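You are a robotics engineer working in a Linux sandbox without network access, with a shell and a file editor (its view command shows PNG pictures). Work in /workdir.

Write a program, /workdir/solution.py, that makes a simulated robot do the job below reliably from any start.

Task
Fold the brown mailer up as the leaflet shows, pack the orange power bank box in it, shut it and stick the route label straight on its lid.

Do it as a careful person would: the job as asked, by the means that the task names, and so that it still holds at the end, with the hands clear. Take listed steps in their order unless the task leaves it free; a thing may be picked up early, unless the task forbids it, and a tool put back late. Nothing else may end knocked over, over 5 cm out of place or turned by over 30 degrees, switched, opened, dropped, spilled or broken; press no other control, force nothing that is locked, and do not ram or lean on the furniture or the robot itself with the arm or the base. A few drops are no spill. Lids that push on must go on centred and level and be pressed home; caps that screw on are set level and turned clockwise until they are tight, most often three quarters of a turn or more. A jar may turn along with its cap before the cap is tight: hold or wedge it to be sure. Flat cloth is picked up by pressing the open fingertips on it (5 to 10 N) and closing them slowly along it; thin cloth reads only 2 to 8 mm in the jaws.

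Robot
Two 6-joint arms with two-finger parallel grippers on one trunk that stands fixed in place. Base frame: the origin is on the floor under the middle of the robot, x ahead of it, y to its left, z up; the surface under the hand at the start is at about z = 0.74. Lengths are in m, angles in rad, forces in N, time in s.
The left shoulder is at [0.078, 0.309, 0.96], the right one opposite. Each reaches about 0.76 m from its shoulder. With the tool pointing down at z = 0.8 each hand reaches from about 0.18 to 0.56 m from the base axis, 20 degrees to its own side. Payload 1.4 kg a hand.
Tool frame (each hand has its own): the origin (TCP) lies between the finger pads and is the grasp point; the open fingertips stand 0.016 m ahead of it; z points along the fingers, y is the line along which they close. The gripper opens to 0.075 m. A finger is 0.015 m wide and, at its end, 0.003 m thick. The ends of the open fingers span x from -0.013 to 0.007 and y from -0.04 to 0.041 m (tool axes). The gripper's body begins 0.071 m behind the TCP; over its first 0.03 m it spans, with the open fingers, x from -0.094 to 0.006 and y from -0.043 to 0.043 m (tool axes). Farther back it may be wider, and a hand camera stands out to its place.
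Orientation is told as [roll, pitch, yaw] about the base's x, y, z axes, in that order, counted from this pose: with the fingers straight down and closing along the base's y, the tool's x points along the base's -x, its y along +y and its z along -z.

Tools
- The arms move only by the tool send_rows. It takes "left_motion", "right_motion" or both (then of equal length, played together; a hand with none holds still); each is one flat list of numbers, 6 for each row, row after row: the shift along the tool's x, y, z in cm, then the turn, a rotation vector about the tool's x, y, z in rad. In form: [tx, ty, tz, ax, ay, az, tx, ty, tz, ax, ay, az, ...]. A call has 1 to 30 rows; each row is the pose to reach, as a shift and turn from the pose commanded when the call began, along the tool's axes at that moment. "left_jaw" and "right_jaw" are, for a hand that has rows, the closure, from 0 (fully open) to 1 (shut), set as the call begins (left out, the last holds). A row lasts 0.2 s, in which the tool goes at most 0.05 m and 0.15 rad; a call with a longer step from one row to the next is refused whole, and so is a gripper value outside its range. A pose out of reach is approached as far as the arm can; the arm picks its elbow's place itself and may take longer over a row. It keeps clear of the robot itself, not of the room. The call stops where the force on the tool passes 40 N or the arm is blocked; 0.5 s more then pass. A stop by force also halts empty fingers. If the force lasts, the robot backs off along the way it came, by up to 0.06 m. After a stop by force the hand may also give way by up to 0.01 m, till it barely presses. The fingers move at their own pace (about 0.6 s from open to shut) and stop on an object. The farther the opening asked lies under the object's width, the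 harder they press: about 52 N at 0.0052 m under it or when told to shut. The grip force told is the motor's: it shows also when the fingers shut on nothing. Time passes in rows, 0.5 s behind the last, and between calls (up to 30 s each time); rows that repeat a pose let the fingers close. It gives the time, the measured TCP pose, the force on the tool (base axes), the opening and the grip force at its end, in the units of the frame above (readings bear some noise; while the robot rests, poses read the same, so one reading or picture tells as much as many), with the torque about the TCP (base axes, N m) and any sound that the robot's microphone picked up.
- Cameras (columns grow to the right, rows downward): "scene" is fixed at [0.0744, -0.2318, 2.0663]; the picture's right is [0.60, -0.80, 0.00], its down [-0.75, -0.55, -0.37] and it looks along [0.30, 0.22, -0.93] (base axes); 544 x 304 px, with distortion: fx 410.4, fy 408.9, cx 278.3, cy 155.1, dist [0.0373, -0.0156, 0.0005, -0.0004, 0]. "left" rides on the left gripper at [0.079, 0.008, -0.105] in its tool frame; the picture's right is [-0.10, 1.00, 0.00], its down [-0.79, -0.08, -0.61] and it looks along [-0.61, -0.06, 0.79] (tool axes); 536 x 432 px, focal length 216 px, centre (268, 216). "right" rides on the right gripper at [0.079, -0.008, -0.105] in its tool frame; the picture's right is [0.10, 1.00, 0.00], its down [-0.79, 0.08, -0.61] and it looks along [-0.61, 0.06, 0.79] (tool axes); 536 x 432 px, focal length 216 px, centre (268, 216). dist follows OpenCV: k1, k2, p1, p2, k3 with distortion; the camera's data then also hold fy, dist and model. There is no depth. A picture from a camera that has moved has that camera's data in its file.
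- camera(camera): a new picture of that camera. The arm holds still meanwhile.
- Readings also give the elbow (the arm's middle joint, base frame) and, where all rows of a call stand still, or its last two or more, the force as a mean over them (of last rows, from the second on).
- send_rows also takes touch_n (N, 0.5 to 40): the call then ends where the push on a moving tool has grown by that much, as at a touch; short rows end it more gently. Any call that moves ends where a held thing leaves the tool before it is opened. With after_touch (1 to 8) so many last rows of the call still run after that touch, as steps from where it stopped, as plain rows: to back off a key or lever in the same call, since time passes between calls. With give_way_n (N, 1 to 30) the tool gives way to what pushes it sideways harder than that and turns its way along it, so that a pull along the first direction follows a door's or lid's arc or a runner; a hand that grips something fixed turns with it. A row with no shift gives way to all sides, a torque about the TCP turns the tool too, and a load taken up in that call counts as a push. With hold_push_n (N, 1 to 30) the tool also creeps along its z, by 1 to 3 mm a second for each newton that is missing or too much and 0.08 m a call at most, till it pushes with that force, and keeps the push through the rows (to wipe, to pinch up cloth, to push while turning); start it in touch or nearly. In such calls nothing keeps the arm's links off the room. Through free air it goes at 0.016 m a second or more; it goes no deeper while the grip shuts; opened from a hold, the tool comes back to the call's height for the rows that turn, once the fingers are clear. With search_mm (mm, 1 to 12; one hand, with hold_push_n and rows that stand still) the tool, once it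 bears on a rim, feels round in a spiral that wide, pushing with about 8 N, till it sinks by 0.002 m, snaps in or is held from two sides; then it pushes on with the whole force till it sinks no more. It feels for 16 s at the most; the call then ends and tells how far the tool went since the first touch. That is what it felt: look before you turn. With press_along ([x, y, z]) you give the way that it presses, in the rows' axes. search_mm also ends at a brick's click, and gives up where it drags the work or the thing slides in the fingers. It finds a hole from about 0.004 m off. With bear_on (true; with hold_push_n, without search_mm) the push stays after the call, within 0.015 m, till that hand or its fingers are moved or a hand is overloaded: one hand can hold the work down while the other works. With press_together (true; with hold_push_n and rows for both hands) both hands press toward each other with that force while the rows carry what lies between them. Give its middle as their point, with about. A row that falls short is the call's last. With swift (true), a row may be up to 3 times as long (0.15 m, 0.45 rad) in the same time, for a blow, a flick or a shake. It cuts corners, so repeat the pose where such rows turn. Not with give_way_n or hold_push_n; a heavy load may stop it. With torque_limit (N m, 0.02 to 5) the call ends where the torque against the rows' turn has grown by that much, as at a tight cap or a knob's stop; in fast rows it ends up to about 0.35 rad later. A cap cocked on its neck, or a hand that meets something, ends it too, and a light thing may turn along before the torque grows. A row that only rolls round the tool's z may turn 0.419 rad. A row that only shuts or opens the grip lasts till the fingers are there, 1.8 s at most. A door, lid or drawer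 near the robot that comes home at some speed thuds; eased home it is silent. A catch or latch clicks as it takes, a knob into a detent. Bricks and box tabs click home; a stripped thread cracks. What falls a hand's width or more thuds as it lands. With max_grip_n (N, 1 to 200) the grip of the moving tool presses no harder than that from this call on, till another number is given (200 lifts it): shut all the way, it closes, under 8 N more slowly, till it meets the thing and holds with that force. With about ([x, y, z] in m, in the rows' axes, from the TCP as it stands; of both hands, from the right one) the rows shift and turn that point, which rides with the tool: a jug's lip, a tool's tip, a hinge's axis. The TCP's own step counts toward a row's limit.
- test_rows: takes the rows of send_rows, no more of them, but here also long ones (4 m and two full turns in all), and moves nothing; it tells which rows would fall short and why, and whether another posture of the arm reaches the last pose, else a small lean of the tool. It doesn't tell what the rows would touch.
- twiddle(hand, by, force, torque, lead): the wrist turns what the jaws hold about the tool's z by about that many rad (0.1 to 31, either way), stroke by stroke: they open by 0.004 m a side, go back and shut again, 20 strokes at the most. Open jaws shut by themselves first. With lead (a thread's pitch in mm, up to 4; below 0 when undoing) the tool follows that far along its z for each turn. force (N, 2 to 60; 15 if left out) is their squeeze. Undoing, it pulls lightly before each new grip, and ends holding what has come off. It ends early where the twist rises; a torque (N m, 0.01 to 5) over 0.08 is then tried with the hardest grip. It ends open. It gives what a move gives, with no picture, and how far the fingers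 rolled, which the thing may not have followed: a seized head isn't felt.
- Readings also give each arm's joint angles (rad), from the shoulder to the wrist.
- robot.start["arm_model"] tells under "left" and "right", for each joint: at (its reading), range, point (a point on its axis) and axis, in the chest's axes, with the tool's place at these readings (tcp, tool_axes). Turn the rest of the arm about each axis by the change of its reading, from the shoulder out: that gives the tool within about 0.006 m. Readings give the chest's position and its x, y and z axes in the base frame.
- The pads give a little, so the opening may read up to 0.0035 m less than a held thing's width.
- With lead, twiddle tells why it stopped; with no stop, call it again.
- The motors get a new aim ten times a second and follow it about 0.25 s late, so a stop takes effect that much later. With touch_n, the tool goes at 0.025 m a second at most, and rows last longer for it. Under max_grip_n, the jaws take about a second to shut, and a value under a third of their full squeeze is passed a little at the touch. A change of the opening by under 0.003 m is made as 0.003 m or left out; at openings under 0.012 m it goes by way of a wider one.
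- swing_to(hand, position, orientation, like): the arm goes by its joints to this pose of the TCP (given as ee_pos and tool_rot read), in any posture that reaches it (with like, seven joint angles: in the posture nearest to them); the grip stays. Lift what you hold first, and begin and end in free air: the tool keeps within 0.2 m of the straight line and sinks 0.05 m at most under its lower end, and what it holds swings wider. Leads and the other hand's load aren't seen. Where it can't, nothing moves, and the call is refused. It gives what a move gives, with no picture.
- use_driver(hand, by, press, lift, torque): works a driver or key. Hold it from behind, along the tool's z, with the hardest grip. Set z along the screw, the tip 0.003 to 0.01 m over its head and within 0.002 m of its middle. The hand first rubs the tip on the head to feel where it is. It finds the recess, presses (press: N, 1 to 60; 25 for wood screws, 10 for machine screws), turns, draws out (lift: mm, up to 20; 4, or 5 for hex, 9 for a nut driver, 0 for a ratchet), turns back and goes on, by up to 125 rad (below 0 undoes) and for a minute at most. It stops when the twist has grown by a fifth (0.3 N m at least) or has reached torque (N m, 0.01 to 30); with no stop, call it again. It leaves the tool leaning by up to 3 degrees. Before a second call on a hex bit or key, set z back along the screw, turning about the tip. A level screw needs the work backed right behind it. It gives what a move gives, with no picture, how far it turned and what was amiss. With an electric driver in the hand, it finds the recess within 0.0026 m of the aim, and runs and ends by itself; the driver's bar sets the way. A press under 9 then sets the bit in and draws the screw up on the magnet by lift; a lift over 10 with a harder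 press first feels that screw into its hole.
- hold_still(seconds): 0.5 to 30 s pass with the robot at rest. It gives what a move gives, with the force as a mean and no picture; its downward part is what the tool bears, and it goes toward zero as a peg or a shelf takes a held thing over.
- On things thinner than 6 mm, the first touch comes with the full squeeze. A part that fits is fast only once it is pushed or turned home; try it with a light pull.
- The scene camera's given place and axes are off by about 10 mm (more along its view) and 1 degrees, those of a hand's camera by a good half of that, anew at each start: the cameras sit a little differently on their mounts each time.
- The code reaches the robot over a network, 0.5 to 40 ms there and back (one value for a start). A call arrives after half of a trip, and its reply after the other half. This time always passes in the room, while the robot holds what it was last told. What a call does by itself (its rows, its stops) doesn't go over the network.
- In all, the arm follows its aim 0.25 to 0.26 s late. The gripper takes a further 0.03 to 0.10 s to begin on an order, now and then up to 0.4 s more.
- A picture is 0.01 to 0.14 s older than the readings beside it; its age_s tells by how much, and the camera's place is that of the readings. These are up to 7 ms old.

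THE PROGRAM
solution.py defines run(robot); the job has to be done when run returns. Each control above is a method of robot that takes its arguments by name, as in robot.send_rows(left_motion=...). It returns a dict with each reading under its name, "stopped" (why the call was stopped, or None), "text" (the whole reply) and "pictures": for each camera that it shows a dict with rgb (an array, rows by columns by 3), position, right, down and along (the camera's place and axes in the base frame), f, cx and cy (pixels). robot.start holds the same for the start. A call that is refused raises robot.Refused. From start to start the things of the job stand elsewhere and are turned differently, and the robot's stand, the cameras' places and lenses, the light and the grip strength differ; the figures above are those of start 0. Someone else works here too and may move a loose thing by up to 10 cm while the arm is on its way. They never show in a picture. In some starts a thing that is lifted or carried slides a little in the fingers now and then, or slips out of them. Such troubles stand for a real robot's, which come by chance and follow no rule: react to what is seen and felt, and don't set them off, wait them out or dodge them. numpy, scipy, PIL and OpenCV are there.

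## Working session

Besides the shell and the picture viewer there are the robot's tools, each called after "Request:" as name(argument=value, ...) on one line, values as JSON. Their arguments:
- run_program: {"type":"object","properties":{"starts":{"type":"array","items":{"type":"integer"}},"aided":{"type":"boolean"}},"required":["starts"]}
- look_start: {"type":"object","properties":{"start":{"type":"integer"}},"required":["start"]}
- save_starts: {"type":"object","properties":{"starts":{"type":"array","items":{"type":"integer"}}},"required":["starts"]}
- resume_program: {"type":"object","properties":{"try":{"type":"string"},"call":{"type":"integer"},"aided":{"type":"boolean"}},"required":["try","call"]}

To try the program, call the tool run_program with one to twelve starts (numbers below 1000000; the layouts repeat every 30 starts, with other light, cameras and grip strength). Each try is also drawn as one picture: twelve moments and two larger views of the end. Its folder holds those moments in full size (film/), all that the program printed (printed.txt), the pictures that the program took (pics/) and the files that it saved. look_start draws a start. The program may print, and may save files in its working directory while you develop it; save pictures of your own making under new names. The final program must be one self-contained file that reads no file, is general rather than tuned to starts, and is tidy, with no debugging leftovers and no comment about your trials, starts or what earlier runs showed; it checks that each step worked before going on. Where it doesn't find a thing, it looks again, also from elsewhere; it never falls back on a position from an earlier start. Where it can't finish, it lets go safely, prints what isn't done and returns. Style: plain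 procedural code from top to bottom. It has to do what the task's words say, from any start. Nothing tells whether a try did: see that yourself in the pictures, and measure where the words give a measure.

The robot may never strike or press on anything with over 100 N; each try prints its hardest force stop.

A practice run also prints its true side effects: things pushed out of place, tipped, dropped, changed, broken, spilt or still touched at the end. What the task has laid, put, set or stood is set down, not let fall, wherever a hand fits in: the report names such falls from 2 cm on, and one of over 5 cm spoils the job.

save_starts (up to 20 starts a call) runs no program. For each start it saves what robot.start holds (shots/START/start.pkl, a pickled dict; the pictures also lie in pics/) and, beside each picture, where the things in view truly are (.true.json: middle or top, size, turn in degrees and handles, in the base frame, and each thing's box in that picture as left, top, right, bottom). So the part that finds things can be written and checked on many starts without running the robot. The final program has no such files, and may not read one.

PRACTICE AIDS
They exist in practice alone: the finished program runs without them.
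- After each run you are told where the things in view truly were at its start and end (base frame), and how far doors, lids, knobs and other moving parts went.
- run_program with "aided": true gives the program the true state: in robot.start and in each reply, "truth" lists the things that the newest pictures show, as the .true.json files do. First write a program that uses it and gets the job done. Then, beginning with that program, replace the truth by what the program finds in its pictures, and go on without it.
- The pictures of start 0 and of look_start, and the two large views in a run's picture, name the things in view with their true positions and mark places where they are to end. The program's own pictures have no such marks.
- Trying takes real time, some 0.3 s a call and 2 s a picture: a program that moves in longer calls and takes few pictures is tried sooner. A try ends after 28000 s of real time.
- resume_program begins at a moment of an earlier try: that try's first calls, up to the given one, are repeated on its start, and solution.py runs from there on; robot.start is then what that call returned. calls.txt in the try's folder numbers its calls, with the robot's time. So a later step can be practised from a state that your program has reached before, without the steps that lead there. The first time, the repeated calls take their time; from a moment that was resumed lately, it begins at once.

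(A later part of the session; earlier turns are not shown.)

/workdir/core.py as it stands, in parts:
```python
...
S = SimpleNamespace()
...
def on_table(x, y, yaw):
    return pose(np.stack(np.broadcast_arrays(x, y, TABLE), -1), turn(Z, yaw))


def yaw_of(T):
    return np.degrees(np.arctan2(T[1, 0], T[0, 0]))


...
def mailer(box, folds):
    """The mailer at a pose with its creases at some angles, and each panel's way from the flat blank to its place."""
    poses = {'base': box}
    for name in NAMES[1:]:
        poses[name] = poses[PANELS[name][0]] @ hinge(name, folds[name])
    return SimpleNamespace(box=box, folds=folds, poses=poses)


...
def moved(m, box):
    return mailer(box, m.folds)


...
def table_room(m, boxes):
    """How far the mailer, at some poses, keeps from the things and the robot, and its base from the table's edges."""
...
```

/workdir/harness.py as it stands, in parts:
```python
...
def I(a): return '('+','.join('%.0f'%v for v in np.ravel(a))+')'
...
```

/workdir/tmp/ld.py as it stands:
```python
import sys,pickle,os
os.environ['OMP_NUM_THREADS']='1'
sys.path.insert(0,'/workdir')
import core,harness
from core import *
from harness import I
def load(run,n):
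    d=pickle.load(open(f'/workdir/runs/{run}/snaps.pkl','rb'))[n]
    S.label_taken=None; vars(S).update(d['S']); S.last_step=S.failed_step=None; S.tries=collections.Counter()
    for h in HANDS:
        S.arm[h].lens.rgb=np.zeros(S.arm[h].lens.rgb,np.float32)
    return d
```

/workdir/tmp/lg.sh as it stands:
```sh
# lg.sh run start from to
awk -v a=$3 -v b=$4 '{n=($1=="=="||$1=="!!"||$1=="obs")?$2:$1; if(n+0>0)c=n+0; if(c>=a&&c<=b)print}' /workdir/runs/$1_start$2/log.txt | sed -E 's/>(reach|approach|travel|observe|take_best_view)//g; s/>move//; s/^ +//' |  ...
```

```bash
cd /workdir; cat src/c_motion.py
```

```text
# ---------------------------------------------------------------- moving

def way(p, R, tip=TIP, push=(0, 0, 0)):
    """A waypoint: the tool's point `tip` lies at p, its axes are R, and it bears on things with `push`."""
    return SimpleNamespace(p=np.array(p, float), R=R, tip=np.array(tip, float), push=np.array(push, float))


def placed(frame, ways):
    """Waypoints given in a frame, in the base frame."""
    R = frame[..., :3, :3]
    return [way(frame[..., :3, 3] + rotated(R, w.p), R @ w.R, w.tip, rotated(R, w.push)) for w in ways]


def shifted(w, by=0, back=0):
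    """A waypoint without its push, shifted, and drawn back along the fingers."""
    return way(w.p + by - back * w.R[..., 2], w.R, w.tip)


def way_now(hand):
    T = forward(hand, S.arm[hand].q)
    return way(apply(T, TIP), T[:3, :3])


def pose_of(w):
    return pose(w.p - rotated(w.R, w.tip), w.R)


def take_readings(reply):
    for hand in HANDS:
        arm = S.arm[hand]
        R = Rotation.from_euler('xyz', reply[hand + '_tool_rot']).as_matrix() @ DOWN
        arm.read = motor_angles(hand, pose(np.array(reply[hand + '_ee_pos']) * 1e3, R))
        if not np.abs(arm.read - np.array(reply[hand + '_joint angles'])[JOINTS]).max() < 0.004:
            arm.read = np.array(reply[hand + '_joint angles'])[JOINTS]
        arm.gap, arm.squeeze = reply[hand + '_finger_gap'] * 1e3, reply[hand + '_finger_force']
    S.clicks += 'click' in reply['text']


def restart_from_readings(hand, command=None):
    """Plan on from where the arm is; `command` is the pose that it was last told, if not that same one."""
    arm = S.arm[hand]
    arm.command = told_pose(hand, arm.read) if command is None else command
    arm.aim, arm.lead = arm.read, np.nan_to_num(motor_angles(hand, arm.command) - arm.read)
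    arm.q, arm.push, arm.extra = arm.read + misreading(hand, arm.read), np.zeros(3), 0


def where_it_fell_short(hand, poses, text):
    """The command that a call left a hand with, when one of its rows could not be finished."""
    row = int(re.search(r'out of reach.*?row (\d+)', text)[1])
    short = re.search(hand + r' hand out of reach.*?short by ([\d.]+) m and ([\d.]+) rad', text)
    step = difference(poses[row - 1], poses[row])
    lacking = 1e3 * float(short[1]) + 300 * float(short[2]) if short else 0
    return nudged(poses[row], step * min(1, lacking / (np.linalg.norm(step[:3]) + 300 * np.linalg.norm(step[3:]) + 0.1)))


def send(aims, jaws=None, **options):
    """Run the motors through lists of aims, leading each joint by the lag that its friction causes."""
    poses, sources = {hand: [S.arm[hand].command] for hand in aims}, []
    for k in range(len(next(iter(aims.values())))):
        steps = {}
        for hand in aims:
            arm, change = S.arm[hand], aims[hand][k] - S.arm[hand].aim
            arm.aim = aims[hand][k]
            arm.lead = np.where(np.abs(change) > 3e-4, trailing(hand, arm.aim, change) + np.sign(change) * BACKLASH, arm.lead)
            steps[hand] = difference(told_pose(hand, np.clip(arm.aim + arm.lead, LOW, HIGH)), poses[hand][-1])
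        rows = 1 + int(max(max(np.linalg.norm(d[:3]) / 48, np.linalg.norm(d[3:]) / 0.145) for d in steps.values()))
        sources += [k] * rows
        for hand, step in steps.items():
            poses[hand] += [nudged(poses[hand][-1], step * (i + 1) / rows) for i in range(rows)]
    for first in range(0, len(sources), 30):
        call = dict(options)
        for hand in aims:
            batch = inverse(S.arm[hand].command) @ np.array(poses[hand][1:][first:first + 30])
            S.arm[hand].command = poses[hand][1:][first:first + 30][-1]
            call[hand + '_motion'] = np.c_[batch[:, :3, 3] / 10, to_rotvec(batch[:, :3, :3])].ravel().tolist()
            if hand in (jaws or {}):
                call[hand + '_jaw'] = float(1 - jaws[hand] / OPEN)
        reply = S.robot.send_rows(**call)
        take_readings(reply)
        for hand in aims:
            if re.search(f'{hand} hand(.: the force|.: the arm| out of reach)', reply['text']):
                S.arm[hand].mishaps = np.vstack([S.arm[hand].mishaps, S.arm[hand].read])
        if reply['stopped']:
            for hand in HANDS:
                S.arm[hand].command, S.arm[hand].lost = told_pose(hand, S.arm[hand].read), True
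            cut = re.search(r'row (\d+).*held thing left', reply['stopped'])
            if cut and not any(S.arm[hand].busy and f'({hand} hand)' in reply['stopped'] for hand in HANDS):
                for hand in HANDS:
                    if hand not in aims and S.arm[hand].busy:
                        send({hand: [S.arm[hand].aim]})
                return send({hand: aims[hand][sources[first + int(cut[1]) - 1]:] for hand in aims}, jaws, **options)
            for hand in HANDS:
                restart_from_readings(hand)
            raise Failed(reply['stopped'])
        if 'out of reach' in reply['text']:
            reached = {hand: where_it_fell_short(hand, poses[hand][first:], reply['text']) for hand in aims}
            lacking = max(np.linalg.norm(difference(T, S.arm[hand].command) / spreads(2, 1)) for hand, T in reached.items())
            for hand in aims:
                if lacking > 1:
                    restart_from_readings(hand)
                S.arm[hand].command, S.arm[hand].lost = reached[hand], True
            if lacking > 1:
                raise Failed('the arm fell short of a pose')


def motor_aims(hand, q, tip=TIP, push=(0, 0, 0)):
    """What the motors must read for the arm to take postures and push there, short of counting as blocked."""
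    T, axes, points = chain(hand, q)
    torques = load_torques(axes, points, apply(T, tip), push)
    torques = torques / np.maximum(1, np.abs(torques / STIFFNESS).max(-1, keepdims=True) / 0.14)
    return q - misreading(hand, q) + torques * (1 / STIFFNESS + SAG)


def move(ways, speed=100, jaws=None, insist=False, **options):
    """Move one or both hands in straight lines through lists of waypoints; speed is in mm a second.

    With `insist`, the hands go on making up for what drive() has found them to lack.
    """
    for hand in ways:
        S.arm[hand].extra = S.arm[hand].extra * insist
    aims = {hand: [] for hand in ways}
    state = {hand: (S.arm[hand].q, S.arm[hand].push) for hand in ways}
    for i in range(max(map(len, ways.values()))):
        legs, rows = {}, 1
        for hand in ways:
            w, (q, push) = ways[hand][min(i, len(ways[hand]) - 1)], state[hand]
            begin = forward(hand, q) @ pose(w.tip)
            step = difference(pose(w.p, w.R), begin)
            legs[hand] = (w, begin, step, push)
            rows = max(rows, np.linalg.norm(step[:3]) / (0.2 * speed), np.linalg.norm(step[3:]) / 0.08,
                       np.linalg.norm(w.push - push) / 4)
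        shares = np.linspace(0, 1, int(np.ceil(rows - 1e-3)) + 1)[1:]
        for hand, (w, begin, step, push) in legs.items():
            q = posture(hand, np.array([nudged(begin, step * t) for t in shares]) @ pose(-w.tip))
            if joint_margin(q).min() < -0.03:
                raise Failed(f'the {hand} hand cannot reach {np.round(w.p)}')
            aims[hand] += list(motor_aims(hand, q, w.tip, push + (w.push - push) * shares[:, None]) + S.arm[hand].extra)
            state[hand] = (q[-1], w.push)
    for hand in ways:
        S.arm[hand].q, S.arm[hand].push = state[hand]
    send(aims, jaws, **options)


def drive(ways, most=20, speed=60):
    """Go through waypoints against a springy load, making up after each for what an arm lacks, by `most` mm at most."""
    for step in zip(*ways.values()):
        move({hand: [w] for hand, w in zip(ways, step)}, speed, insist=True)
        for hand, w in zip(ways, step):
            arm = S.arm[hand]
            extra = arm.extra + 0.8 * (arm.q - posture(hand, tool_pose(hand)))
            arm.extra = extra * min(1, most / max(np.linalg.norm(apply(forward(hand, arm.q + extra), w.tip) - w.p), 1))


def check_arrival(hand, most):
    if np.linalg.norm(apply(tool_pose(hand), TIP) - way_now(hand).p) > most:
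        raise Failed(f'the {hand} hand is held up on its way')


def set_jaws(hand, gap, force=None):
    options = {} if force is None else {'max_grip_n': force}
    send({hand: [S.arm[hand].aim]}, {hand: gap}, **options)


def wait(seconds):
    take_readings(S.robot.hold_still(seconds=seconds))


def settle(hand):
    """In free air, take out what the arm still lacks to its aim."""
    arm = S.arm[hand]
    for _ in range(2):
        lacking = arm.aim - arm.read
        if np.linalg.norm(apply(forward(hand, arm.aim), TIP) - apply(forward(hand, arm.read), TIP)) < 1.5:
            return
        lag, rest = arm.lead + lacking, trailing(hand, arm.aim, 0)
        friction = trailing(hand, arm.aim, 1) - rest
        turned_back = rest + np.sign(lacking) * np.clip(np.abs(lag - rest), 0.75 * friction, 1.25 * friction)
        arm.lead = np.where(lacking * (arm.lead - rest) > 0, lag, np.where(np.abs(lacking) > 0.003, turned_back, arm.lead))
        send({hand: [arm.aim]})


def clearance(hand, q, gap, blocks):
    """How far postures keep from the table, the trunk, the other arm and the blocks."""
    own = stance(hand, q, q - misreading(hand, q), gap)
    return np.minimum.reduce([gap_to_table(own[0]), gap_to_blocks(own[0], blocks), gap_to_body(own),
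                              gap_between(own, stance_now(OTHER[hand]))])


def joint_path(hand, corners, per_row=1):
    """Postures along straight lines in joint space, so many to a row."""
    path = []
    for a, b in zip(corners, corners[1:]):
        probe = forward(hand, np.linspace(a, b, 9))
        length = np.linalg.norm(np.diff(probe[:, :3, 3], axis=0), axis=1).sum()
        rows = int(max(length / 38, np.linalg.norm(b - a) / 0.13)) + 1
        path += list(np.linspace(a, b, rows * per_row + 1)[1:])


def stopovers(hand, begin, goal, count):
    """Random postures above and behind those on the direct way between two."""
    random = np.random.default_rng(S.failures)
    T = forward(hand, begin + (goal - begin) * np.clip(random.uniform(-1, 2, (count, 1)), 0, 1))
    fingers, spread = T[:, :3, 2], random.uniform(0.1, 1, (count, 1))
    shift = spread * (Z * random.uniform(0, 300, (count, 1)) + random.normal(0, 50, (count, 3)))
    tilt = spread * (np.cross(Z, fingers) * random.random((count, 1)) + random.normal(0, 0.25, (count, 3)))
    q = posture(hand, pose(T[:, :3, 3] + shift - fingers * random.uniform(0, 90, (count, 1)), from_rotvec(tilt) @ T[:, :3, :3]))
    return q[joint_margin(q) > 0.05]


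def free_path(hand, goal, gap, blocks):
    """A short path in joint space that keeps 25 mm clear, or near its two ends as far as they do."""
    ends = np.array([S.arm[hand].q, goal])
    room, places = clearance(hand, ends, gap, blocks), forward(hand, ends)[:, :3, 3]

    def is_free(q, gain):
        away = np.linalg.norm(forward(hand, q)[:, None, :3, 3] - places, axis=-1)
        return clearance(hand, q, gap, blocks) >= np.minimum(25, (room - 2 + gain * away).min(1))

    for count, gain in ((100, 0.1), (200, 0.03), (400, 0)):
        nodes = stopovers(hand, *ends, count)
        nodes = np.vstack([ends, nodes[is_free(nodes, 2 * gain)]])
        cost = np.linalg.norm(nodes[:, None] - nodes, axis=-1) ** 1.2 + 0.4
        checked = set()
        for _ in range(400):
            lengths, toward = dijkstra(cost, indices=1, return_predecessors=True)
            if lengths[0] > 100:
                break
            route = [0]
            while route[-1] != 1:
                route.append(toward[route[-1]])
            for leg in set(zip(route, route[1:])) - checked:
                if is_free(joint_path(hand, nodes[list(leg)], 3), gain).all():
                    checked.add(leg)
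                else:
                    cost[leg] = cost[leg[::-1]] = 1e3
            if checked >= set(zip(route, route[1:])):
                return joint_path(hand, nodes[route])
    raise Failed(f'the {hand} hand has no free way')


def travel(hand, goal, gap=None):
    """Bring a hand through free air to a posture, and its jaws to an opening."""
    arm = S.arm[hand]
    if arm.busy and not len(arm.load):
        raise Failed(f'the {hand} hand has not let go')
    if joint_margin(goal) < -0.03:
        raise Failed(f'the {hand} hand cannot reach its goal')
    path = free_path(hand, goal, max(arm.gap, gap or 0), obstacles() + blocks_of(S.mailer))
    arm.q, arm.push, arm.extra = goal, np.zeros(3), 0
    send({hand: list(motor_aims(hand, np.vstack([path, goal])))}, None if gap is None else {hand: gap})
    if arm.lost:
        command_anew(hand)


def command_anew(hand):
    """After a call that was cut short, make sure of the commanded pose again by naming one."""
    T = told_pose(hand, S.arm[hand].aim)
    take_readings(S.robot.swing_to(hand=hand, position=(T[:3, 3] / 1e3).tolist(), orientation=Rotation.from_matrix(
        T[:3, :3] @ DOWN).as_euler('xyz').tolist(), like=np.insert(S.arm[hand].aim, 2, 0).tolist()))
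    restart_from_readings(hand, T)
    S.arm[hand].lost = False


def parking(hand):
    return posture(hand, pose([200, -500 * SIDE[hand], 990], pointing(-Z, [-1, SIDE[hand] * 0.6, 0])))


def park(hand, gap=None):
    if np.abs(S.arm[hand].q - parking(hand)).max() > 0.15:
        travel(hand, parking(hand), gap)


def obstacles():
    return list(S.things.values())


# ---------------------------------------------------------------- planning

def ease(hand, ways, gap=0, blocks=(), other=None, at=None):
    """The room that a hand has along waypoints: in its joints, and to the trunk, things, blocks and the other arm.

    The fingertips may touch the table and the blocks, and the hand may come close to the thing that it is `at`.
    Postures in which the arm has been stopped before count as cramped.
    Waypoints may hold many variants; each gets its own number.
    """
    q = posture(hand, np.array(np.broadcast_arrays(*map(pose_of, ways))).reshape(len(ways), -1, 4, 4))
    aims = motor_aims(hand, q, TIP, np.array(np.broadcast_arrays(*[w.push for w in ways])).reshape(len(ways), -1, 3))
    balls, _ = own = stance(hand, q, aims, gap)
    body = (balls[0][..., 6:, :], balls[1][6:])
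    rooms = [150 * joint_margin(q), 150 * joint_margin(aims), 50 * (q[..., 2] - 0.55), gap_to_body(own),
             gap_to_table(body) + 8, gap_to_blocks(body, blocks) + 8]
    mishaps = np.exp(-((q[..., None, :] - S.arm[hand].mishaps) ** 2).sum(-1) / 0.3 ** 2).sum(-1)
    rooms.append(np.maximum(40 - 22 * mishaps, -2))
    rooms += [gap_to_blocks(balls, [block]) + (12 if name == at else -5) for name, block in S.things.items()]
    if other:
        rooms.append(gap_between(own, other))
    room = np.nan_to_num(np.min(np.broadcast_arrays(*rooms), 0), nan=-150)
    return room.min(0) - 2 * np.log(np.exp((room.min(0) - room) / 10).mean(0))


def stance_at(hand, ways, gap):
    """A stance that covers an arm at each of some waypoints, before it pushes there and while it does."""
    q = posture(hand, np.array([pose_of(w) for w in ways]))
    pushing = [motor_aims(hand, at, w.tip, w.push) for at, w in zip(q, ways) if w.push.any()]
    return as_one(stance(hand, q, np.vstack([motor_aims(hand, q)] + pushing), gap))


def search(rooms, rounds=10, **options):
    """Pick the options that leave the most room. Each is a list of values, or a tuple: least, most liked and most.

    rooms(**options) gets a column of values for each option, and gives some rooms for each row; the least counts.
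    """
    random = np.random.default_rng(S.failures)
    smooth = np.array([isinstance(option, tuple) for option in options.values()])
    liked = np.array([(o[1] - o[0]) / (o[2] - o[0]) if isinstance(o, tuple) else 0 for o in options.values()])

    def values(shares):
        return {name: mix(o[0], o[2], share) if isinstance(o, tuple) else np.array(o)[(share * len(o)).astype(int)]
                for (name, o), share in zip(options.items(), shares)}

    fresh, pool = random.random((120, len(options))), np.zeros((0, len(options) + 2))
    fresh[:16, smooth] = liked[smooth]
    for _ in range(rounds):
        room = np.min(np.broadcast_arrays(*rooms(**values(fresh.T[..., None])), fresh[:, 0] + 25), 0)
        merit = np.minimum(room, 25) - 6 * np.abs(fresh - liked)[:, smooth].sum(1)
        pool = np.vstack([pool, np.c_[merit, room, fresh]])
        pool = pool[np.argsort(-pool[:, 0])[:14]]
        if pool[0, 0] > 24:
            break
        a, b, c = pool[random.integers([[6], [14], [14]], size=(3, 40)), 2:]
        fresh = np.where(smooth, np.clip(a + 0.6 * (b - c) + random.normal(0, 0.04, a.shape), 0, 1), a)
    return SimpleNamespace(room=pool[0, 1], merit=pool[0, 0], options=values(pool[0, 2:]))


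def best_hand(planner, m):
    """The hand for which planner(m, hand) gives the better plan, and that plan."""
    return max(((hand, planner(m, hand)) for hand in HANDS), key=lambda choice: choice[1].merit)


def agreed(plan):
    """A plan's options, if it leaves enough room."""
    if plan.room < -6:
        raise Failed('there is no room for the hand')
    return plan.options
```

```bash
cd /workdir; bash tmp/lg.sh 098 63 671 714 330; cd tmp; cat > t_s2.py <<'E'
from ld import *
import time
run,n=sys.argv[1],int(sys.argv[2]); load(run,n)
print({k:I([*v[0][:2,3],yaw_of(v[0])]) for k,v in S.things.items()}, {k:round(v) for k,v in S.mailer.folds.items() if k in ('lid','tuck')})
old=core.station
def st(m,liked,pl):
    t=time.process_time(); b=old(m,liked,pl)
    for B in (m.box,on_table(*liked),b): print(I([*B[:2,3],yaw_of(B)]),'table %.0f'%table_room(m,B),[round(p(moved(m,B)).room) for p in pl])
    print('%.0f s'%(time.process_time()-t)); return b
core.station=st
eval(sys.argv[3])
E
python t_s2.py 098_start63 558 'station_for_lid()'
```

```text
obs 671 slr err(-1,-1,1) li91/84 tu88/92 in+94/98
== 671 take_label at (398,196,-93) t=1171 cpu=151
plan -6 _=30 bearing=1 side=1 bearing=142 rise=70 roll=32
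672 label_lid:2744>take_label r(402,33,122)e(-2,1,-2)g24/0 
674 label_lid:2744>take_label r(434,31,78)e(-2,-1,-1)g24/0 
675 label_lid:2744>take_label>settle r(435,31,77)e(-1,-2,-2)g24/0 
676 label_lid:2744>take_label>settle r(432,34,79)e(2,1,0)g24/0 
677 label_lid:2744>take_label r(442,57,79)e(-0,-0,0)g24/0 
678 label_lid:2744>take_label>grasp>set_jaws r(441,59,80)e(2,1,1)g0/41 label(447,-258,821,-114,0)
679 label_lid:2744>take_label>grasp>wait 
680 label_lid:2744>take_label r(441,60,142)e(3,1,2)g0/41 label(444,-256,870,-114,34)
== 680 lay_label at (398,196,-93) t=1187 cpu=153
681 label_lid:2744>lay_label>aim_label>make_room>park l(-291,-220,236)e(-0,1,2)g0/42 
682 label_lid:2744>lay_label>aim_label r(19,-21,126)e(-2,2,-0)g0/41 label(394,175,854,-93,34)
683 label_lid:2744>lay_label>aim_label>settle r(22,-20,124)e(-1,-1,-2)g0/41 label(394,173,851,-94,34)
684 label_lid:2744>lay_label>aim_label>settle r(21,-20,123)e(-2,-0,-4)g0/41 
685 label_lid:2744>lay_label>aim_label>see_label l(6,27,219)e(-1,-1,-2)g0/41 
obs 689 slr err(-0,-1,1) in+94/98
690 label_lid:2744>lay_label r(20,-12,116)e(-1,0,4)g0/41 label(401,175,843,-93,34)
691 label_lid:2744>lay_label>settle r(21,-13,106)e(-2,-1,-7)g0/41 label(400,173,831,-93,36)
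692 label_lid:2744>lay_label>settle r(18,-12,118)e(-1,2,6)g0/41 label(403,176,848,-93,33)
693 label_lid:2744>lay_label r(25,-18,70)e(2,-5,-0)g0/41 label(402,168,810,-94,8)
694 label_lid:2744>lay_label l(11,28,122)e(0,0,-1)g0/42 
695 label_lid:2744>lay_label l(21,7,63)e(-0,0,1)g0/42 label(400,168,807,-94,0)
696 label_lid:2744>lay_label r(24,-19,67)e(1,-3,-8)g12/0  right hand out of reach, approached as far as the arm can: row 2 (row 2: the arm would meet the other arm; short by 0.014 m and 0.017 rad)
!! 696 lay_label went wrong: the arm fell short of a pose
697 label_lid:2744>with_both_hands>back_off l(21,8,62)e(1,0,1)g0/42 label(400,168,806,-94,4)
698 label_lid:2744>with_both_hands>back_off>set_jaws l(21,8,62)e(1,0,1)g0/41 
699 label_lid:2744>with_both_hands>back_off l(11,19,115)e(3,-1,-0)g0/42 label(400,168,806,-94,9)
700 label_lid:2744>with_both_hands>back_off r(25,-17,71)e(2,-1,2)g12/0 
701 label_lid:2744>with_both_hands>back_off>set_jaws r(25,-16,75)e(3,-2,6)g32/0 label(399,168,804,-94,4)
702 label_lid:2744>with_both_hands>back_off r(22,-22,94)e(10,1,-26)g32/0 L3:13 label(399,168,800,-94,2) right hand out of reach, approached as far as the arm can: row 3 (row 3: the arm would meet the other arm; short by 0.008 m and 0.0 rad)
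!! 702 back_off went wrong: the arm fell short of a pose
703 label_lid:2744>with_both_hands>back_off r(24,-22,97)e(1,-2,-1)g32/0 
704 label_lid:2744>with_both_hands>back_off>set_jaws r(25,-21,96)e(2,-3,-1)g52/0 
705 label_lid:2744>with_both_hands>back_off r(25,-21,96)e(2,-3,-52)g52/0 L3:19  right hand out of reach, approached as far as the arm can: row 1 (row 1: the arm would meet the other arm; short by 0.01 m and 0.0 rad)
!! 705 back_off went wrong: the arm fell short of a pose
706 label_lid:2744>with_both_hands>back_off r(29,-22,93)e(0,-4,-6)g52/0 
707 label_lid:2744>with_both_hands>back_off>set_jaws r(28,-22,94)e(1,-4,-5)g72/0 
708 label_lid:2744>with_both_hands>back_off r(23,-23,102)e(-0,1,-47)g72/0 L3:20  right hand out of reach, approached as far as the arm can: row 1 (row 1: the arm would meet the other arm; short by 0.007 m and 0.0 rad)
!! 708 back_off went wrong: the arm fell short of a pose
obs 711 slr err(-0,-1,0) in+94/98
712 label_lid:2744>with_both_hands>park l(-289,-219,235)e(-1,-1,1)g0/42 
713 label_lid:2744>with_both_hands>park r(708,-150,232)e(-1,-0,-2)g72/0 
714 label_lid:2744>with_both_hands>park>command_anew 
== 714 rub_label at (397,197,-94) t=1238 cpu=155
plan -6 _=30 bearing=0 side=1 bearing=145 rise=69 roll=33
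!! 714 rub_label went wrong: there is no room for the hand
{'leaflet': '(777,-15,-88)', 'feeder': '(489,-275,-113)', 'bank': '(463,553,-44)'} {'lid': -11, 'tuck': 0}
(405,198,-93) table 162 [13, -3, 25, 5, -2]
(425,130,-82) table 164 [16, 14, 25, 19, 3]
(405,150,-72) table 162 [19, 15, 25, 18, 9]
48 s
```

```bash
cd /workdir; grep -n 'obs\|tu=\|^==' runs/098_start63/log.txt | sed -n '28,100p' | cut -d: -f2- | sed 's/fold_[a-z]*:[0-9]*>//; s/[lr]([-0-9,]*)e([-0-9,]*)g[0-9/]*//g' | cut -c1-130; cd tmp; python rt.py 098_start63 558
```

```text
  obs 197 slr err(-0,0,0) 
  202 raise_back>move  tu=-2 ou-=2 box(1,-4,0) tilt22
  208 with_both_hands>back_off>move  ba=26 li=6 tu=1
  212 take_stock>observe>take_best_view>travel  tilt10
  213 take_stock>observe>take_best_view>travel>command_anew tilt10
  214 take_stock>observe>look tilt10
  215 take_stock>observe>look tilt10
  216 take_stock>observe>look tilt10
  obs 216 slr err(1,4,0) fr83/72 ba16/37 li2/-6
== 219 fold_back at (409,64,-1) t=372 cpu=33
  222 fold_back>approach>observe>look tilt12
  223 fold_back>approach>observe>look tilt12
  224 fold_back>approach>observe>look tilt12
  225 fold_back>approach>observe>look tilt12
  226 fold_back>approach>observe>look tilt12
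  227 fold_back>approach>observe>look tilt12
  obs 227 slrslr err(-0,-2,0) fr83/97 ba12/3
  229 fold_back>move  L0:11 fr=66 ba=14 li=-8 tu=4 box(11,-60,-4)
  230 fold_back>drive>move  L0:11 ba=2 li=5 tu=31 box(1,-4,-1)
  231 fold_back>drive>move  ba=4 li=1 tu=131
  232 fold_back>drive>move  tu=124
  233 fold_back>drive>move  ba=6 li=-1 tu=68
  246 fold_back>move  tu=52
  248 fold_back>observe>take_best_view>travel  tilt6
  249 fold_back>observe>look tilt6
  250 fold_back>observe>look tilt6
  251 fold_back>observe>look tilt6
  252 fold_back>observe>look tilt6
  253 fold_back>observe>look tilt6
  254 fold_back>observe>look tilt6
  255 fold_back>observe>park>travel  tilt6
  256 fold_back>observe>park>travel  tilt6
  257 fold_back>observe>look tilt6
  obs 257 slrslrs err(1,0,0) fr68/73? ba7/13? li-2/-26? tu52/-0 be+0/-8?
== 257 carry_by_front (410,100,0) at (417,23,-5) t=431 cpu=41
  259 carry_by_front>seize>approach>observe>look tilt6
  260 carry_by_front>seize>approach>observe>look tilt6
  obs 260 sr err(1,1,0) fr68/72 ba7/13 li-2/-24? tu52/-0? be+0/-9
  268 carry_by_front>observe>take_best_view>travel  tilt8
  269 carry_by_front>observe>look tilt8
  270 carry_by_front>observe>look tilt8
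  obs 270 sr err(1,3,-0) fr84/91 li-1/-22? tu52/-0? be+0/-10
== 270 raise_back at (411,104,-0) t=454 cpu=44
  273 raise_back>seize>approach>observe>look tilt8
  274 raise_back>seize>approach>observe>look tilt8
  275 raise_back>seize>approach>observe>look tilt8
  276 raise_back>seize>approach>observe>look tilt8
  277 raise_back>seize>approach>observe>look tilt8
  278 raise_back>seize>approach>observe>look tilt8
  279 raise_back>seize>approach>observe>park>travel  tilt8
  280 raise_back>seize>approach>observe>park>travel  tilt8
  281 raise_back>seize>approach>observe>look tilt8
  obs 281 slrslrs err(0,1,-0) fr84/91? li-1/-21 tu52/-0 be+0/-8?
  obs 294 slr err(-1,2,-0) li1/21 tu52/-0 be+1/-6?
  297 raise_back>drive>move  ba=86 li=-13 tu=47
  298 raise_back>drive>move  ba=97 li=-22 tu=26
  299 raise_back>wait ba=99 tu=23
  300 raise_back>move  ba=52 li=-10 tu=44
  302 raise_back>observe>take_best_view>travel  
  obs 308 slrslr err(-0,0,-0) tu44/-0
== 308 fold_back at (411,95,-0) t=528 cpu=50
  obs 316 slrslr err(-1,0,-0) li-10/9 tu44/-0
  324 fold_back>drive>move  ba=141 li=-24 tu=34 be+=-12 be-=-12
  325 fold_back>drive>move  F(-7,19,22) L4:12 ba=148 li=-31 tu=28 be+=-27 be-=-27
  327 fold_back>drive>move  F(-9,16,25) L3:11 ba=160 li=-48 tu=30 be+=-74 be-=-74
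  332 fold_back>wait tu=32
  335 fold_back>move  ba=95 li=-26 tu=44 be-=-45
  337 fold_back>observe>take_best_view>travel  
  obs 343 slrslr err(-0,0,-0) li-26/-13 tu44/-0
== 343 carry_by_front (410,60,-85) at (411,93,-0) t=573 cpu=55
  obs 348 sl err(0,1,-0) li-26/-15 tu44/-0
  356 carry_by_front>observe>take_best_view>travel  
  obs 358 sl err(-0,-1,1) li-26/-9 tu44/-0
slr {} count 296 share 0.66 cover [18700, 35504, 39823] true [19812, 34530, 39118] misfit [0. 0. 0.]
slr {} count 296 share 0.66 cover [18700, 35504, 39823] true [19812, 34530, 39118] misfit [0. 0. 0.]
```

```bash
cd /workdir; cat src/i_walls.py src/j_sides.py
```

```text
# ---------------------------------------------------------------- the front wall
# A crease springs back by a quarter of its angle and some 17 degrees, even if held for ten seconds: so all are overfolded.

def pinch_rooms(m, hand, **k):
    ways = [anchor_way(m, **k, tilt=tilt, gap=70, behind=10, press=17) for tilt in (0, 32)]
    return [ease(hand, ways, 70), headroom(55, **k), within_table(ways[0].p) - 5]


def plan_pinch(m, hand):
    return search(lambda **k: pinch_rooms(m, hand, **k), **GRIPS, lean=(-35, 0, 35))


def pinch_front():
    """Raise the front wall a little off the table: the outer finger grips its edge and rolls it up about the inner."""
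    hand, plan = best_hand(plan_pinch, S.mailer)
    k, rest = agreed(plan), S.mailer.folds['front']
    tilt, gap = np.clip(rest - 8, -2.3, 0), WALL + 6.3
    land(hand, k, tilt, 17)

    def pinching(rolled, press=17, **more):
        return anchor_way(S.mailer, **k, tilt=tilt + rolled, gap=gap - rolled / 15, behind=7.8, press=press, **more)

    move({hand: [pinching(0, toward_outer=0.2 * (tilt < 0))] * 2}, jaws={hand: WALL + 2.3}, max_grip_n=200)
    move({hand: [pinching(rolled) for rolled in (4, 10, 18, 25, 32)]}, 40)
    wait(5)
    move({hand: [pinching(32, 4), anchor_way(S.mailer, **k, tilt=tilt + 32, gap=OPEN, behind=7.8, height=55)]}, jaws={hand: OPEN})
    observe({'front': (rest + 8, 8)}, 3, [hand])


def overfold_ways(m, along, side, lean):
    return [front_way(m, along, side, lean, angle, press=2) for angle in np.linspace(90, 142, 5)]


def plan_overfold(m, hand):
    return search(lambda **k: [ease(hand, seize_ways(m, **k) + overfold_ways(m, **k), 20), headroom(24, **k)],
                  **GRIPS, lean=(-35, 0, 35))


def fold_front():
    hand, plan = best_hand(plan_overfold, S.mailer)
    k = agreed(plan)
    make_room(hand, overfold_ways(S.mailer, **k))
    seize(hand, k)
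    move({hand: overfold_ways(S.mailer, **k)}, 60)
    wait(9)
    move({hand: [front_way(S.mailer, **k, angle=angle, press=1) for angle in np.linspace(142, 87, 5)]}, 60)
    let_go(hand)
    observe({'front': (84, 6)}, 4, [hand])


# ---------------------------------------------------------------- the back wall
# The mailer lies with its lid to the left. The left hand pushes the wall up while the right holds the base down.

def tilt_ways(m, **k):
    """Turning the front wall outward lifts the back of the blank off the table."""
    return [front_way(m, **k, angle=angle, press=1) for angle in (65, 46, 27, 45, 62)]


def straddle_ways(m, **k):
    return [anchor_way(m, **k, tilt=tilt, gap=OPEN, behind=42, height=height, press=press)
            for tilt, height, press in ((-10, 22, 0), (3, -3, 0), (3, 1.5, 11), (3, 3, 0), (3, 85, 0))]


def prop_ways(m, along, side, lean):
    """The shut fingers go down behind the front wall and pin the base; they lean out of the lid's way only then."""
    return placed(crease_frame(m, 'front'), [
        way(along * Y - behind * X + height * Z, across(angle, side, lean), push=-press * Z) for behind, height, angle, press in
        ((42, 85, 80, 0), (42, 8, 80, 0), (32, 5, 56, 0), (31, -2, 56, 0), (31, 3, 56, 12))])


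def creep_ways(m, along, side, lean_out, lean):
    """In under the lid, to just behind the back wall."""
    return placed(crease_frame(m, 'back'), [
        way(out * X - along * Y + height * Z, across(angle, side, mix(lean_out, lean, share))) for out, height, angle, share in
        ((245, 55, 32, 0), (195, 42, 22, 0), (130, 38, 15, 0.5), (35, 38, 10, 1))])


def plough_ways(m, angles, along, side, lean, **_):
    return placed(crease_frame(m, 'back'), [
        way(47 * ray(angle) + 4.5 * ray(angle - 90) - along * Y, across(10 + 0.42 * (angle - 60), side, lean),
            push=ray(angle + 90) * (angle - 50) / 17) for angle in angles])


def plan_tilt(m):
    return search(lambda **k: [ease('right', seize_ways(m, **k) + tilt_ways(m, **k), 5), ease('right', straddle_ways(m, **k), OPEN),
                               within_table(straddle_ways(m, **k)[-1].p) - 10, headroom(58, **k)],
                  **GRIPS, lean=(-30, 0, 30))


def plan_prop(m):
    return search(lambda **k: [ease('right', prop_ways(m, **k)), within_table(prop_ways(m, **k)[-1].p) - 10, headroom(62, **k)],
                  **GRIPS, lean=(-30, 0, 30))


def plan_plough(m, along):
    return search(lambda **k: [ease('left', creep_ways(m, along, **k) + plough_ways(m, (70, 110, 160), along, **k))],
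                  side=[1, -1], lean_out=(-35, 0, 35), lean=(-30, 0, 30))


def raise_back():
    """Get the left fingertip behind the back wall, and bend the wall up far enough to stay clear of the table."""
    holder = agreed(plan_tilt(S.mailer))
    k = dict(agreed(plan_plough(S.mailer, holder['along'])), along=holder['along'])
    reach('left', creep_ways(S.mailer, **k), 0)
    seize('right', holder)
    S.unsure = {'front': 70, 'back': 45, 'lid': 0}
    move({'right': tilt_ways(S.mailer, **holder)[:3]}, 40)
    move({'left': creep_ways(S.mailer, **k)}, 80)
    move({'right': tilt_ways(S.mailer, **holder)[3:]}, 40)
    set_jaws('right', OPEN, 200)
    straddle = straddle_ways(S.mailer, **holder)
    move({'right': straddle[:3]}, 30)
    check_arrival('right', 22)
    S.mailer, S.arm['left'].busy = moved(S.mailer, S.mailer.box @ pose(-12 * Y)), True
    observe({'back': (40, 10), 'lid': (0, 8), 'front': (70, 8)}, 10)
    drive({'left': plough_ways(S.mailer, (60, 80, 95, 106), **k)}, 15)
    wait(7)
    move({'left': plough_ways(S.mailer, (80, 60), **k) + creep_ways(S.mailer, **k)[:1:-1]}, 80)
    move({'right': straddle[3:]})
    S.arm['left'].busy = S.arm['right'].busy = False
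    observe({'back': (50, 8), 'lid': (0, 6), 'front': (72, 6)}, 4, ['right'])


def fold_back():
    holder = agreed(plan_prop(S.mailer))
    k = dict(agreed(plan_plough(S.mailer, holder['along'])), along=holder['along'])
    reach('left', creep_ways(S.mailer, **k)[2:], 0)
    props = approach('right', lambda m: prop_ways(m, **holder), 0)
    S.unsure = {'front': 68, 'back': 90, 'lid': -20, 'back ear+': -35, 'back ear-': -35}
    move({'right': props}, 50)
    check_arrival('right', 18)
    move({'left': creep_ways(S.mailer, **k)[3:] + plough_ways(S.mailer, [70], **k)}, 70)
    drive({'left': plough_ways(S.mailer, (84, 98, 113, 128, 142, 154), **k)}, 27)
    for _ in range(5):
        drive({'left': plough_ways(S.mailer, [163], **k)}, 42)
        wait(2)
    ways = plough_ways(S.mailer, (142, 128, 113, 98, 84), **k)
    move({'left': ways[:3] + [shifted(ways[3]), shifted(ways[4]), shifted(ways[4], 20 * Z, 50)]}, 70)
    move({'right': [props[2], shifted(props[2], back=50), shifted(props[2], 45 * Z, 50)]})
    observe({'back': (90, 8), 'lid': (-20, 10), 'front': (68, 7), 'back ear+': (-35, 15), 'back ear-': (-35, 15)}, 4, HANDS)


def station_for_walls():
    planners = [plan_prop, lambda m: plan_plough(m, plan_prop(m).options['along'])]
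    if S.mailer.folds['back'] < 35:
        planners += [plan_tilt, lambda m: best_hand(plan_overfold, folded(m, {'front': 50}))[1]]
    return station(folded(S.mailer, {'front': 80}), np.array([410, 60, 0]), planners)


def work_on_walls():
    folds = S.mailer.folds
    if folds['front'] < 23 or folds['front'] < 30 and S.failed_step == carry_by_front:
        awkward = best_hand(plan_pinch, S.mailer)[1].room < 16 - 3 * max(0, S.tries[shove_blank] - 2) - 8 * (folds['front'] > 12)
        return attempt(shove_blank if awkward else pinch_front)
    goal = station_for_walls()
    if folds['front'] < 38 or goal is not S.mailer.box:
        return attempt(carry_by_front, goal)
    if folds['front'] < (74 if folds['back'] < 35 else 58):
        return attempt(fold_front)
    attempt(raise_back if folds['back'] < 35 else fold_back)


# ---------------------------------------------------------------- the ears and the side walls
# The mailer lies with its front to the robot. Each hand folds the side nearer to it while the other holds the mailer.

WORKER = {'-': 'left', '+': 'right'}
FRONT_HOLD = dict(along=50, side=1, lean=-30)


def hold_way(m, mark, lifted=False):
    """The hand that holds the mailer while a side is folded; lifted, it lets a fingertip in under that side's flap."""
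    if mark == '-':
        lift = moved(m, pose(32 * Z) @ m.box)
        return front_way(lift, **FRONT_HOLD, angle=76) if lifted else front_way(m, **FRONT_HOLD, press=4)
    tilt = pose(-90 * X) @ pose([0, 0, 0], turn(Y, -9)) @ pose(90 * X)
    return side_way(moved(m, m.box @ tilt), '-', press=1) if lifted else side_way(m, '-', press=4)


def holder_stance(m, mark):
    return stance_at(OTHER[WORKER[mark]], [hold_way(m, mark)], 6)


def plan_hold(m, mark):
    ways = [shifted(hold_way(m, mark), 50 * Z), hold_way(m, mark), hold_way(m, mark, True)]
    return SimpleNamespace(room=ease(OTHER[WORKER[mark]], ways, 30)[0])


def hold(mark):
    holder = OTHER[WORKER[mark]]
    if S.arm[holder].busy:
        return
    if mark == '-':
        seize(holder, FRONT_HOLD)
        S.mailer = folded(S.mailer, {'front': 90})
    else:
        seize_side(holder, '-')
    move({holder: [hold_way(S.mailer, mark)]}, 40)


def ears(mark):
    return 'front ear' + mark, 'back ear' + mark


def ear_ways(m, name, rise_out, rise, lean, roll_out, roll):
    """A shut fingertip sweeps an ear round, from where it stands to well past square."""
    wall, out, begin = name[:-5], SIGN[name[-1]] * X, min(m.folds[name], 30)
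    root = apply(m.poses[wall], CREASE[name] - 12 * OUTWARD[wall])

    def toward(angle):
        return m.poses[wall][:3, :3] @ (cos(angle) * out + sin(angle) * Z)

    def axes(share):
        height = mix(rise_out, rise, share)
        fingers = tan(lean * share) * OUTWARD[wall] - cos(height) * out - sin(height) * Z
        return m.box[:3, :3] @ pointing(fingers, Z, -out[0] * mix(roll_out, roll, share))

    return [way(root + far * toward(begin) + behind * toward(begin - 90) + up * Z, axes(0))
            for far, behind, up in ((75, 18, 40), (37, 14, 0))] + [
        way(root + 33 * toward(angle) + 6 * toward(angle - 90), axes(np.clip((angle - 30) / 100, 0, 1)),
            push=toward(angle + 90) * angle / 70) for angle in [(begin + 40) / 2, *np.linspace(40, 153, 6)]]


def plan_ear(m, name):
    mark, blocks = name[-1], blocks_of(m, 'lid', 'wing', 'tuck', 'back')
    return search(lambda **k: [ease(WORKER[mark], ear_ways(m, name, **k), 0, blocks, holder_stance(m, mark)) + 5], 14,
                  rise_out=(42, 52, 65), rise=(40, 55, 70), lean=(-10, 0, 40), roll_out=(-30, 0, 65), roll=(-25, 0, 110))


def fold_ear(name):
    mark, hand = name[-1], WORKER[name[-1]]
    hold(mark)
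    k = agreed(plan_ear(S.mailer, name))
    ways = approach(hand, lambda m: ear_ways(m, name, **k), 0)
    S.unsure = {name: 85, 'front': 85, 'back': S.mailer.folds['back']}
    move({hand: ways[:5]}, 70)
    drive({hand: ways[5:] + ways[-1:]}, 10)
    wait(8)
    move({hand: [ways[7], ways[6], shifted(ways[5]), shifted(ways[5], 45 * SIGN[mark] * S.mailer.box[:3, 0] + 20 * Z)]}, 70)
    folds = S.mailer.folds
    observe({ear: (folds[ear], 4 + folds[ear] / 12) for ear in ears(mark)}
            | {name: (80, 30), 'back': (folds['back'] - 5, 7), 'lid': (folds['lid'], 4)}, 3, [hand])


def observe_ears(mark):
    observe(dict.fromkeys(ears(mark), (55, 30)), 3, HANDS, [dict.fromkeys(ears(mark), angle) for angle in (20, 90)])


def nudge_ways(m, rise, lean, roll):
    """A shut fingertip reaches in behind the back wall and stands it upright."""
    R = m.box[:3, :3] @ pointing(cos(rise) * X - sin(rise) * Z - tan(lean) * Y, -Y, roll)
    return [way(apply(crease_frame(m, 'back'), along * Y + 44 * ray(angle) + behind * ray(angle - 90)), R,
                push=-push * m.box[:3, 1]) for along, angle, behind, push in
            ((125, m.folds['back'], 22, 0), (68, m.folds['back'], 18, 0), (68, 92, 5, 3))]


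def plan_nudge(m):
    def rooms(**k):
        ways = nudge_ways(m, **k)
        return [ease('left', ways[:2], 0, blocks_of(m)) + 8, ease('left', ways[2:], 0, blocks_of(folded(m, {'back': 92}))) + 8]
    return search(rooms, rise=(8, 20, 50), lean=(-5, 10, 35), roll=(-110, 0, 110))


def nudge_back():
    hold('-')
    ways = reach('left', nudge_ways(S.mailer, **agreed(plan_nudge(S.mailer))), 0)
    S.unsure = {'back': 90, 'lid': S.mailer.folds['lid']}
    move({'left': ways[1:]}, 50)
    wait(2)
    move({'left': ways[1::-1]}, 60)
    observe({'back': (90, 4), 'lid': (S.mailer.folds['lid'], 4)})


def rolled_in(mark):
    return {'outer' + mark: 89.5, 'top' + mark: 81.5, 'inner' + mark: 98}


def curl_of(m, mark):
    return m.folds['top' + mark] + m.folds['inner' + mark]


def observe_roll(mark):
    observe({name: (angle, 15) for name, angle in rolled_in(mark).items()}, 3, [WORKER[mark]], [sprung(rolled_in(mark))])


def roll_ways(m, mark, rise, lean_out, lean):
    """A fingertip gets under a side flap and curls it up; then the fingers open and take the outer wall between them.

    A flap that has been rolled before, and has sprung out, is taken between them at once.
    """
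    side, outer = -SIGN[mark], m.folds['outer' + mark]

    def at(p, angle, share, gap=0, push=(0, 0, 0)):
        return way(p, across(angle, side, -side * mix(lean_out, lean, share)),
                   TIP + side * (gap / 2 + 1.3) * (gap > 0) * Y, push)

    under = [at(59 * ray(a) + 6.8 * ray(a + b / 2) + 33 * ray(a + b) + 4 * ray(a + b - 90), 36, share, 0, ray(a + b + 90) * a / 60)
             for a, b, share in ((15, 5, 0), (30, 15, 0.1), (45, 25, 0.3), (58, 38, 0.5))]
    low = 4 * np.abs(sin(lean_out)) * Z
    ways = [at([144, 0, 35], rise, 0), at(low + [138, 0, 4], rise, 0), at(low + [102, 0, 2], 40, 0)] + under
    if curl_of(m, mark) > 70:
        ways = [shifted(at(50 * ray(outer) + 8 * ray(outer - 90), 35, 0.6, 40), back=back) for back in (45, 0)]
    ways += [at(height * ray(a) + 3 * ray(a - 90), angle, share, 40, push) for a, height, angle, share, push in (
        (max(62, outer), 52, 35, 0.6, -X), (max(80, outer), 48, 48, 0.8, -X), (88, 47, 65, 1, -X - Z), (89, 42, 86, 1, -3 * Z))]
    return placed(crease_frame(m, 'outer' + mark), ways)


def fork_way(m, mark, lean, height, gap, press=0):
    """Astride a side wall, the outer finger against it."""
    side = -SIGN[mark]
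    fork = way(2 * X + height * Z, across(90, side, -side * lean), TIP + side * gap / 2 * Y, -press * Z)
    return placed(crease_frame(m, 'outer' + mark), [fork])[0]


def plan_roll(m, mark):
    def rooms(**k):
        ways, around = roll_ways(m, mark, **k), (blocks_of(m, 'lid', 'wing', 'tuck'), holder_stance(m, mark))
        return [ease(WORKER[mark], ways[:-4], 0, *around) + 4,
                ease(WORKER[mark], ways[-4:] + [fork_way(m, mark, k['lean'], 28, 28)], 30, *around) + 5,
                ease(WORKER[mark], [fork_way(m, mark, k['lean'], 13, 10, 16)], 10) + 8]
    return search(rooms, 5, rise=(40, 40, 65), lean_out=(-20, 0, 35), lean=(28, 35, 40))


def note_locked(mark):
    """A tab that has clicked into its slot keeps its side, and by the ears the front and back walls, square."""
    S.fixed |= {'front': 90, 'back': 90} | dict.fromkeys(ears(mark), 89.5) | rolled_in(mark)
    S.mailer = folded(S.mailer, S.fixed)


def seat_tab(hand, mark, lean):
    """Squeeze the doubled wall lightly and slide down it, which drags the tab into its slot."""
    move({hand: [fork_way(S.mailer, mark, lean, 20, 11)]}, 30)
    set_jaws(hand, 0, 5)
    wait(1)
    if S.arm[hand].gap < 4.5:
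        raise Failed('the side wall is not between the fingers')
    for height, press in ((14, 10), (13, 16)):
        if not S.clicks:
            move({hand: [fork_way(S.mailer, mark, lean, height, 10, press)]}, 20)
            wait(1)
    move({hand: [fork_way(S.mailer, mark, lean, 14, 10, 3)]}, 20)
    set_jaws(hand, 15, 200)


def get_under_flap(mark, k):
    """One hand tips the mailer so that the other's fingertip can slip in under a side flap."""
    hand, holder = WORKER[mark], OTHER[WORKER[mark]]
    ways = reach(hand, roll_ways(S.mailer, mark, **k), 0)
    move({hand: ways[1:2]}, 60)
    settle(hand)
    move({holder: [hold_way(S.mailer, mark, True)]}, 50)
    move({hand: ways[2:3]}, 60)
    move({holder: [shifted(hold_way(S.mailer, mark), 4 * Z), hold_way(S.mailer, mark)]}, 50)
    observe({'outer' + mark: (S.mailer.folds['outer' + mark] + 4, 4), 'inner' + mark: (S.mailer.folds['inner' + mark], 4)}, 4)
    return roll_ways(S.mailer, mark, **k)[3:]


def roll_side(mark):
    """Stand the outer wall up and roll the inner wall in over the ears, till its tab clicks into the slot."""
    hand = WORKER[mark]
    hold(mark)
    k = agreed(plan_roll(S.mailer, mark))
    if curl_of(S.mailer, mark) > 70:
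        observe_roll(mark)
        ways = approach(hand, lambda m: roll_ways(m, mark, **k), 40)
    else:
        ways = get_under_flap(mark, k)
    S.unsure, lean = rolled_in(mark), k['lean']
    move({hand: ways[:-4]}, 60)
    move({hand: ways[-4:-3]}, 60, {hand: 40}, max_grip_n=200)
    move({hand: ways[-3:]}, 50)
    move({hand: [fork_way(S.mailer, mark, lean, 28, 30, 3)]}, 30, {hand: 32})
    check_arrival(hand, 22)
    drive({hand: [fork_way(S.mailer, mark, lean, 18, 30, 2)] * 2}, 10)
    wait(6)
    move({hand: [fork_way(S.mailer, mark, lean, 19, 13)] * 3}, 30, {hand: 14}, insist=True, max_grip_n=22)
    wait(0.5)
    for _ in range(3):
        if not S.clicks:
            seat_tab(hand, mark, lean)
    let_go(hand, 26, 65)
    if S.clicks:
        note_locked(mark)
    observe_roll(mark)


def top_ways(m, mark, rise, lean, side):
    R = pointing(tan(lean) * Y - SIGN[mark] * cos(rise) * X - sin(rise) * Z, side * X)
    return placed(m.box, [way([SIGN[mark] * 84.5, -8, height], R, push=-press * Z) for height, press in ((90, 0), (61, 0), (62, 12))])


def press_side(mark):
    """Press on top of a side wall whose tab sits in the slot but has not clicked."""
    hand = WORKER[mark]
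    k = agreed(search(lambda **k: [ease(hand, top_ways(S.mailer, mark, **k), 30, blocks_of(S.mailer), stance_now(OTHER[hand]))],
                      rise=(70, 90, 100), lean=(-5, 0, 15), side=[1, -1]))
    ways = approach(hand, lambda m: top_ways(m, mark, **k), 30)
    move({hand: ways}, 40)
    wait(1)
    move({hand: ways[1::-1]})


def loose_ears(mark):
    """The ears that stick out so far that they would hold the outer wall down."""
    return [name for name in ears(mark) if S.mailer.folds[name] < 77 - 3 * max(0, S.tries[fold_ear] - 6)]


def station_for_side(mark):
    m = folded(S.mailer, {'front': 90})
    eared = dict.fromkeys(ears(mark), 90)
    planners = [lambda m: plan_hold(m, mark), lambda m: plan_roll(folded(m, eared), mark)]
    planners += [functools.partial(plan_ear, name=name) for name in loose_ears(mark)]
    if mark == '-':
        planners.append(lambda m: plan_nudge(folded(m, {**eared, 'back': 80})))
    return station(m, np.array([410, 20, -85] if mark == '-' else [410, 120, -92]), planners)


def carry_by_side(goal):
    hold('+')
    here = np.array([*S.mailer.box[:2, 3], yaw_of(S.mailer.box)])
    there = np.array([*goal[:2, 3], here[2] + wrap(yaw_of(goal) - here[2])])
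    carry('left', hold_way(S.mailer, '+'), on_table(*np.linspace(here, there, 5).T), 4)
    observe(shift=6)


def work_on_side(mark):
    folds = S.mailer.folds
    if folds['outer' + mark] > 80 and curl_of(S.mailer, mark) > 160:
        if S.clicks:
            return note_locked(mark)
        if S.last_step != press_side:
            return attempt(press_side, mark)
    S.clicks = 0
    if S.last_step == roll_side and folds['outer' + mark] < 40:
        return attempt(observe_ears, mark)
    if not S.arm[OTHER[WORKER[mark]]].busy:
        goal = station_for_side(mark)
        if goal is not S.mailer.box:
            return attempt(carry_by_front if mark == '-' else carry_by_side, goal)
    if loose_ears(mark):
        return attempt(fold_ear, loose_ears(mark)[0])
    if mark == '-' and folds['back'] < 88 and S.last_step not in (nudge_back, roll_side, observe_ears):
        return attempt(nudge_back)
    attempt(roll_side, mark)
```

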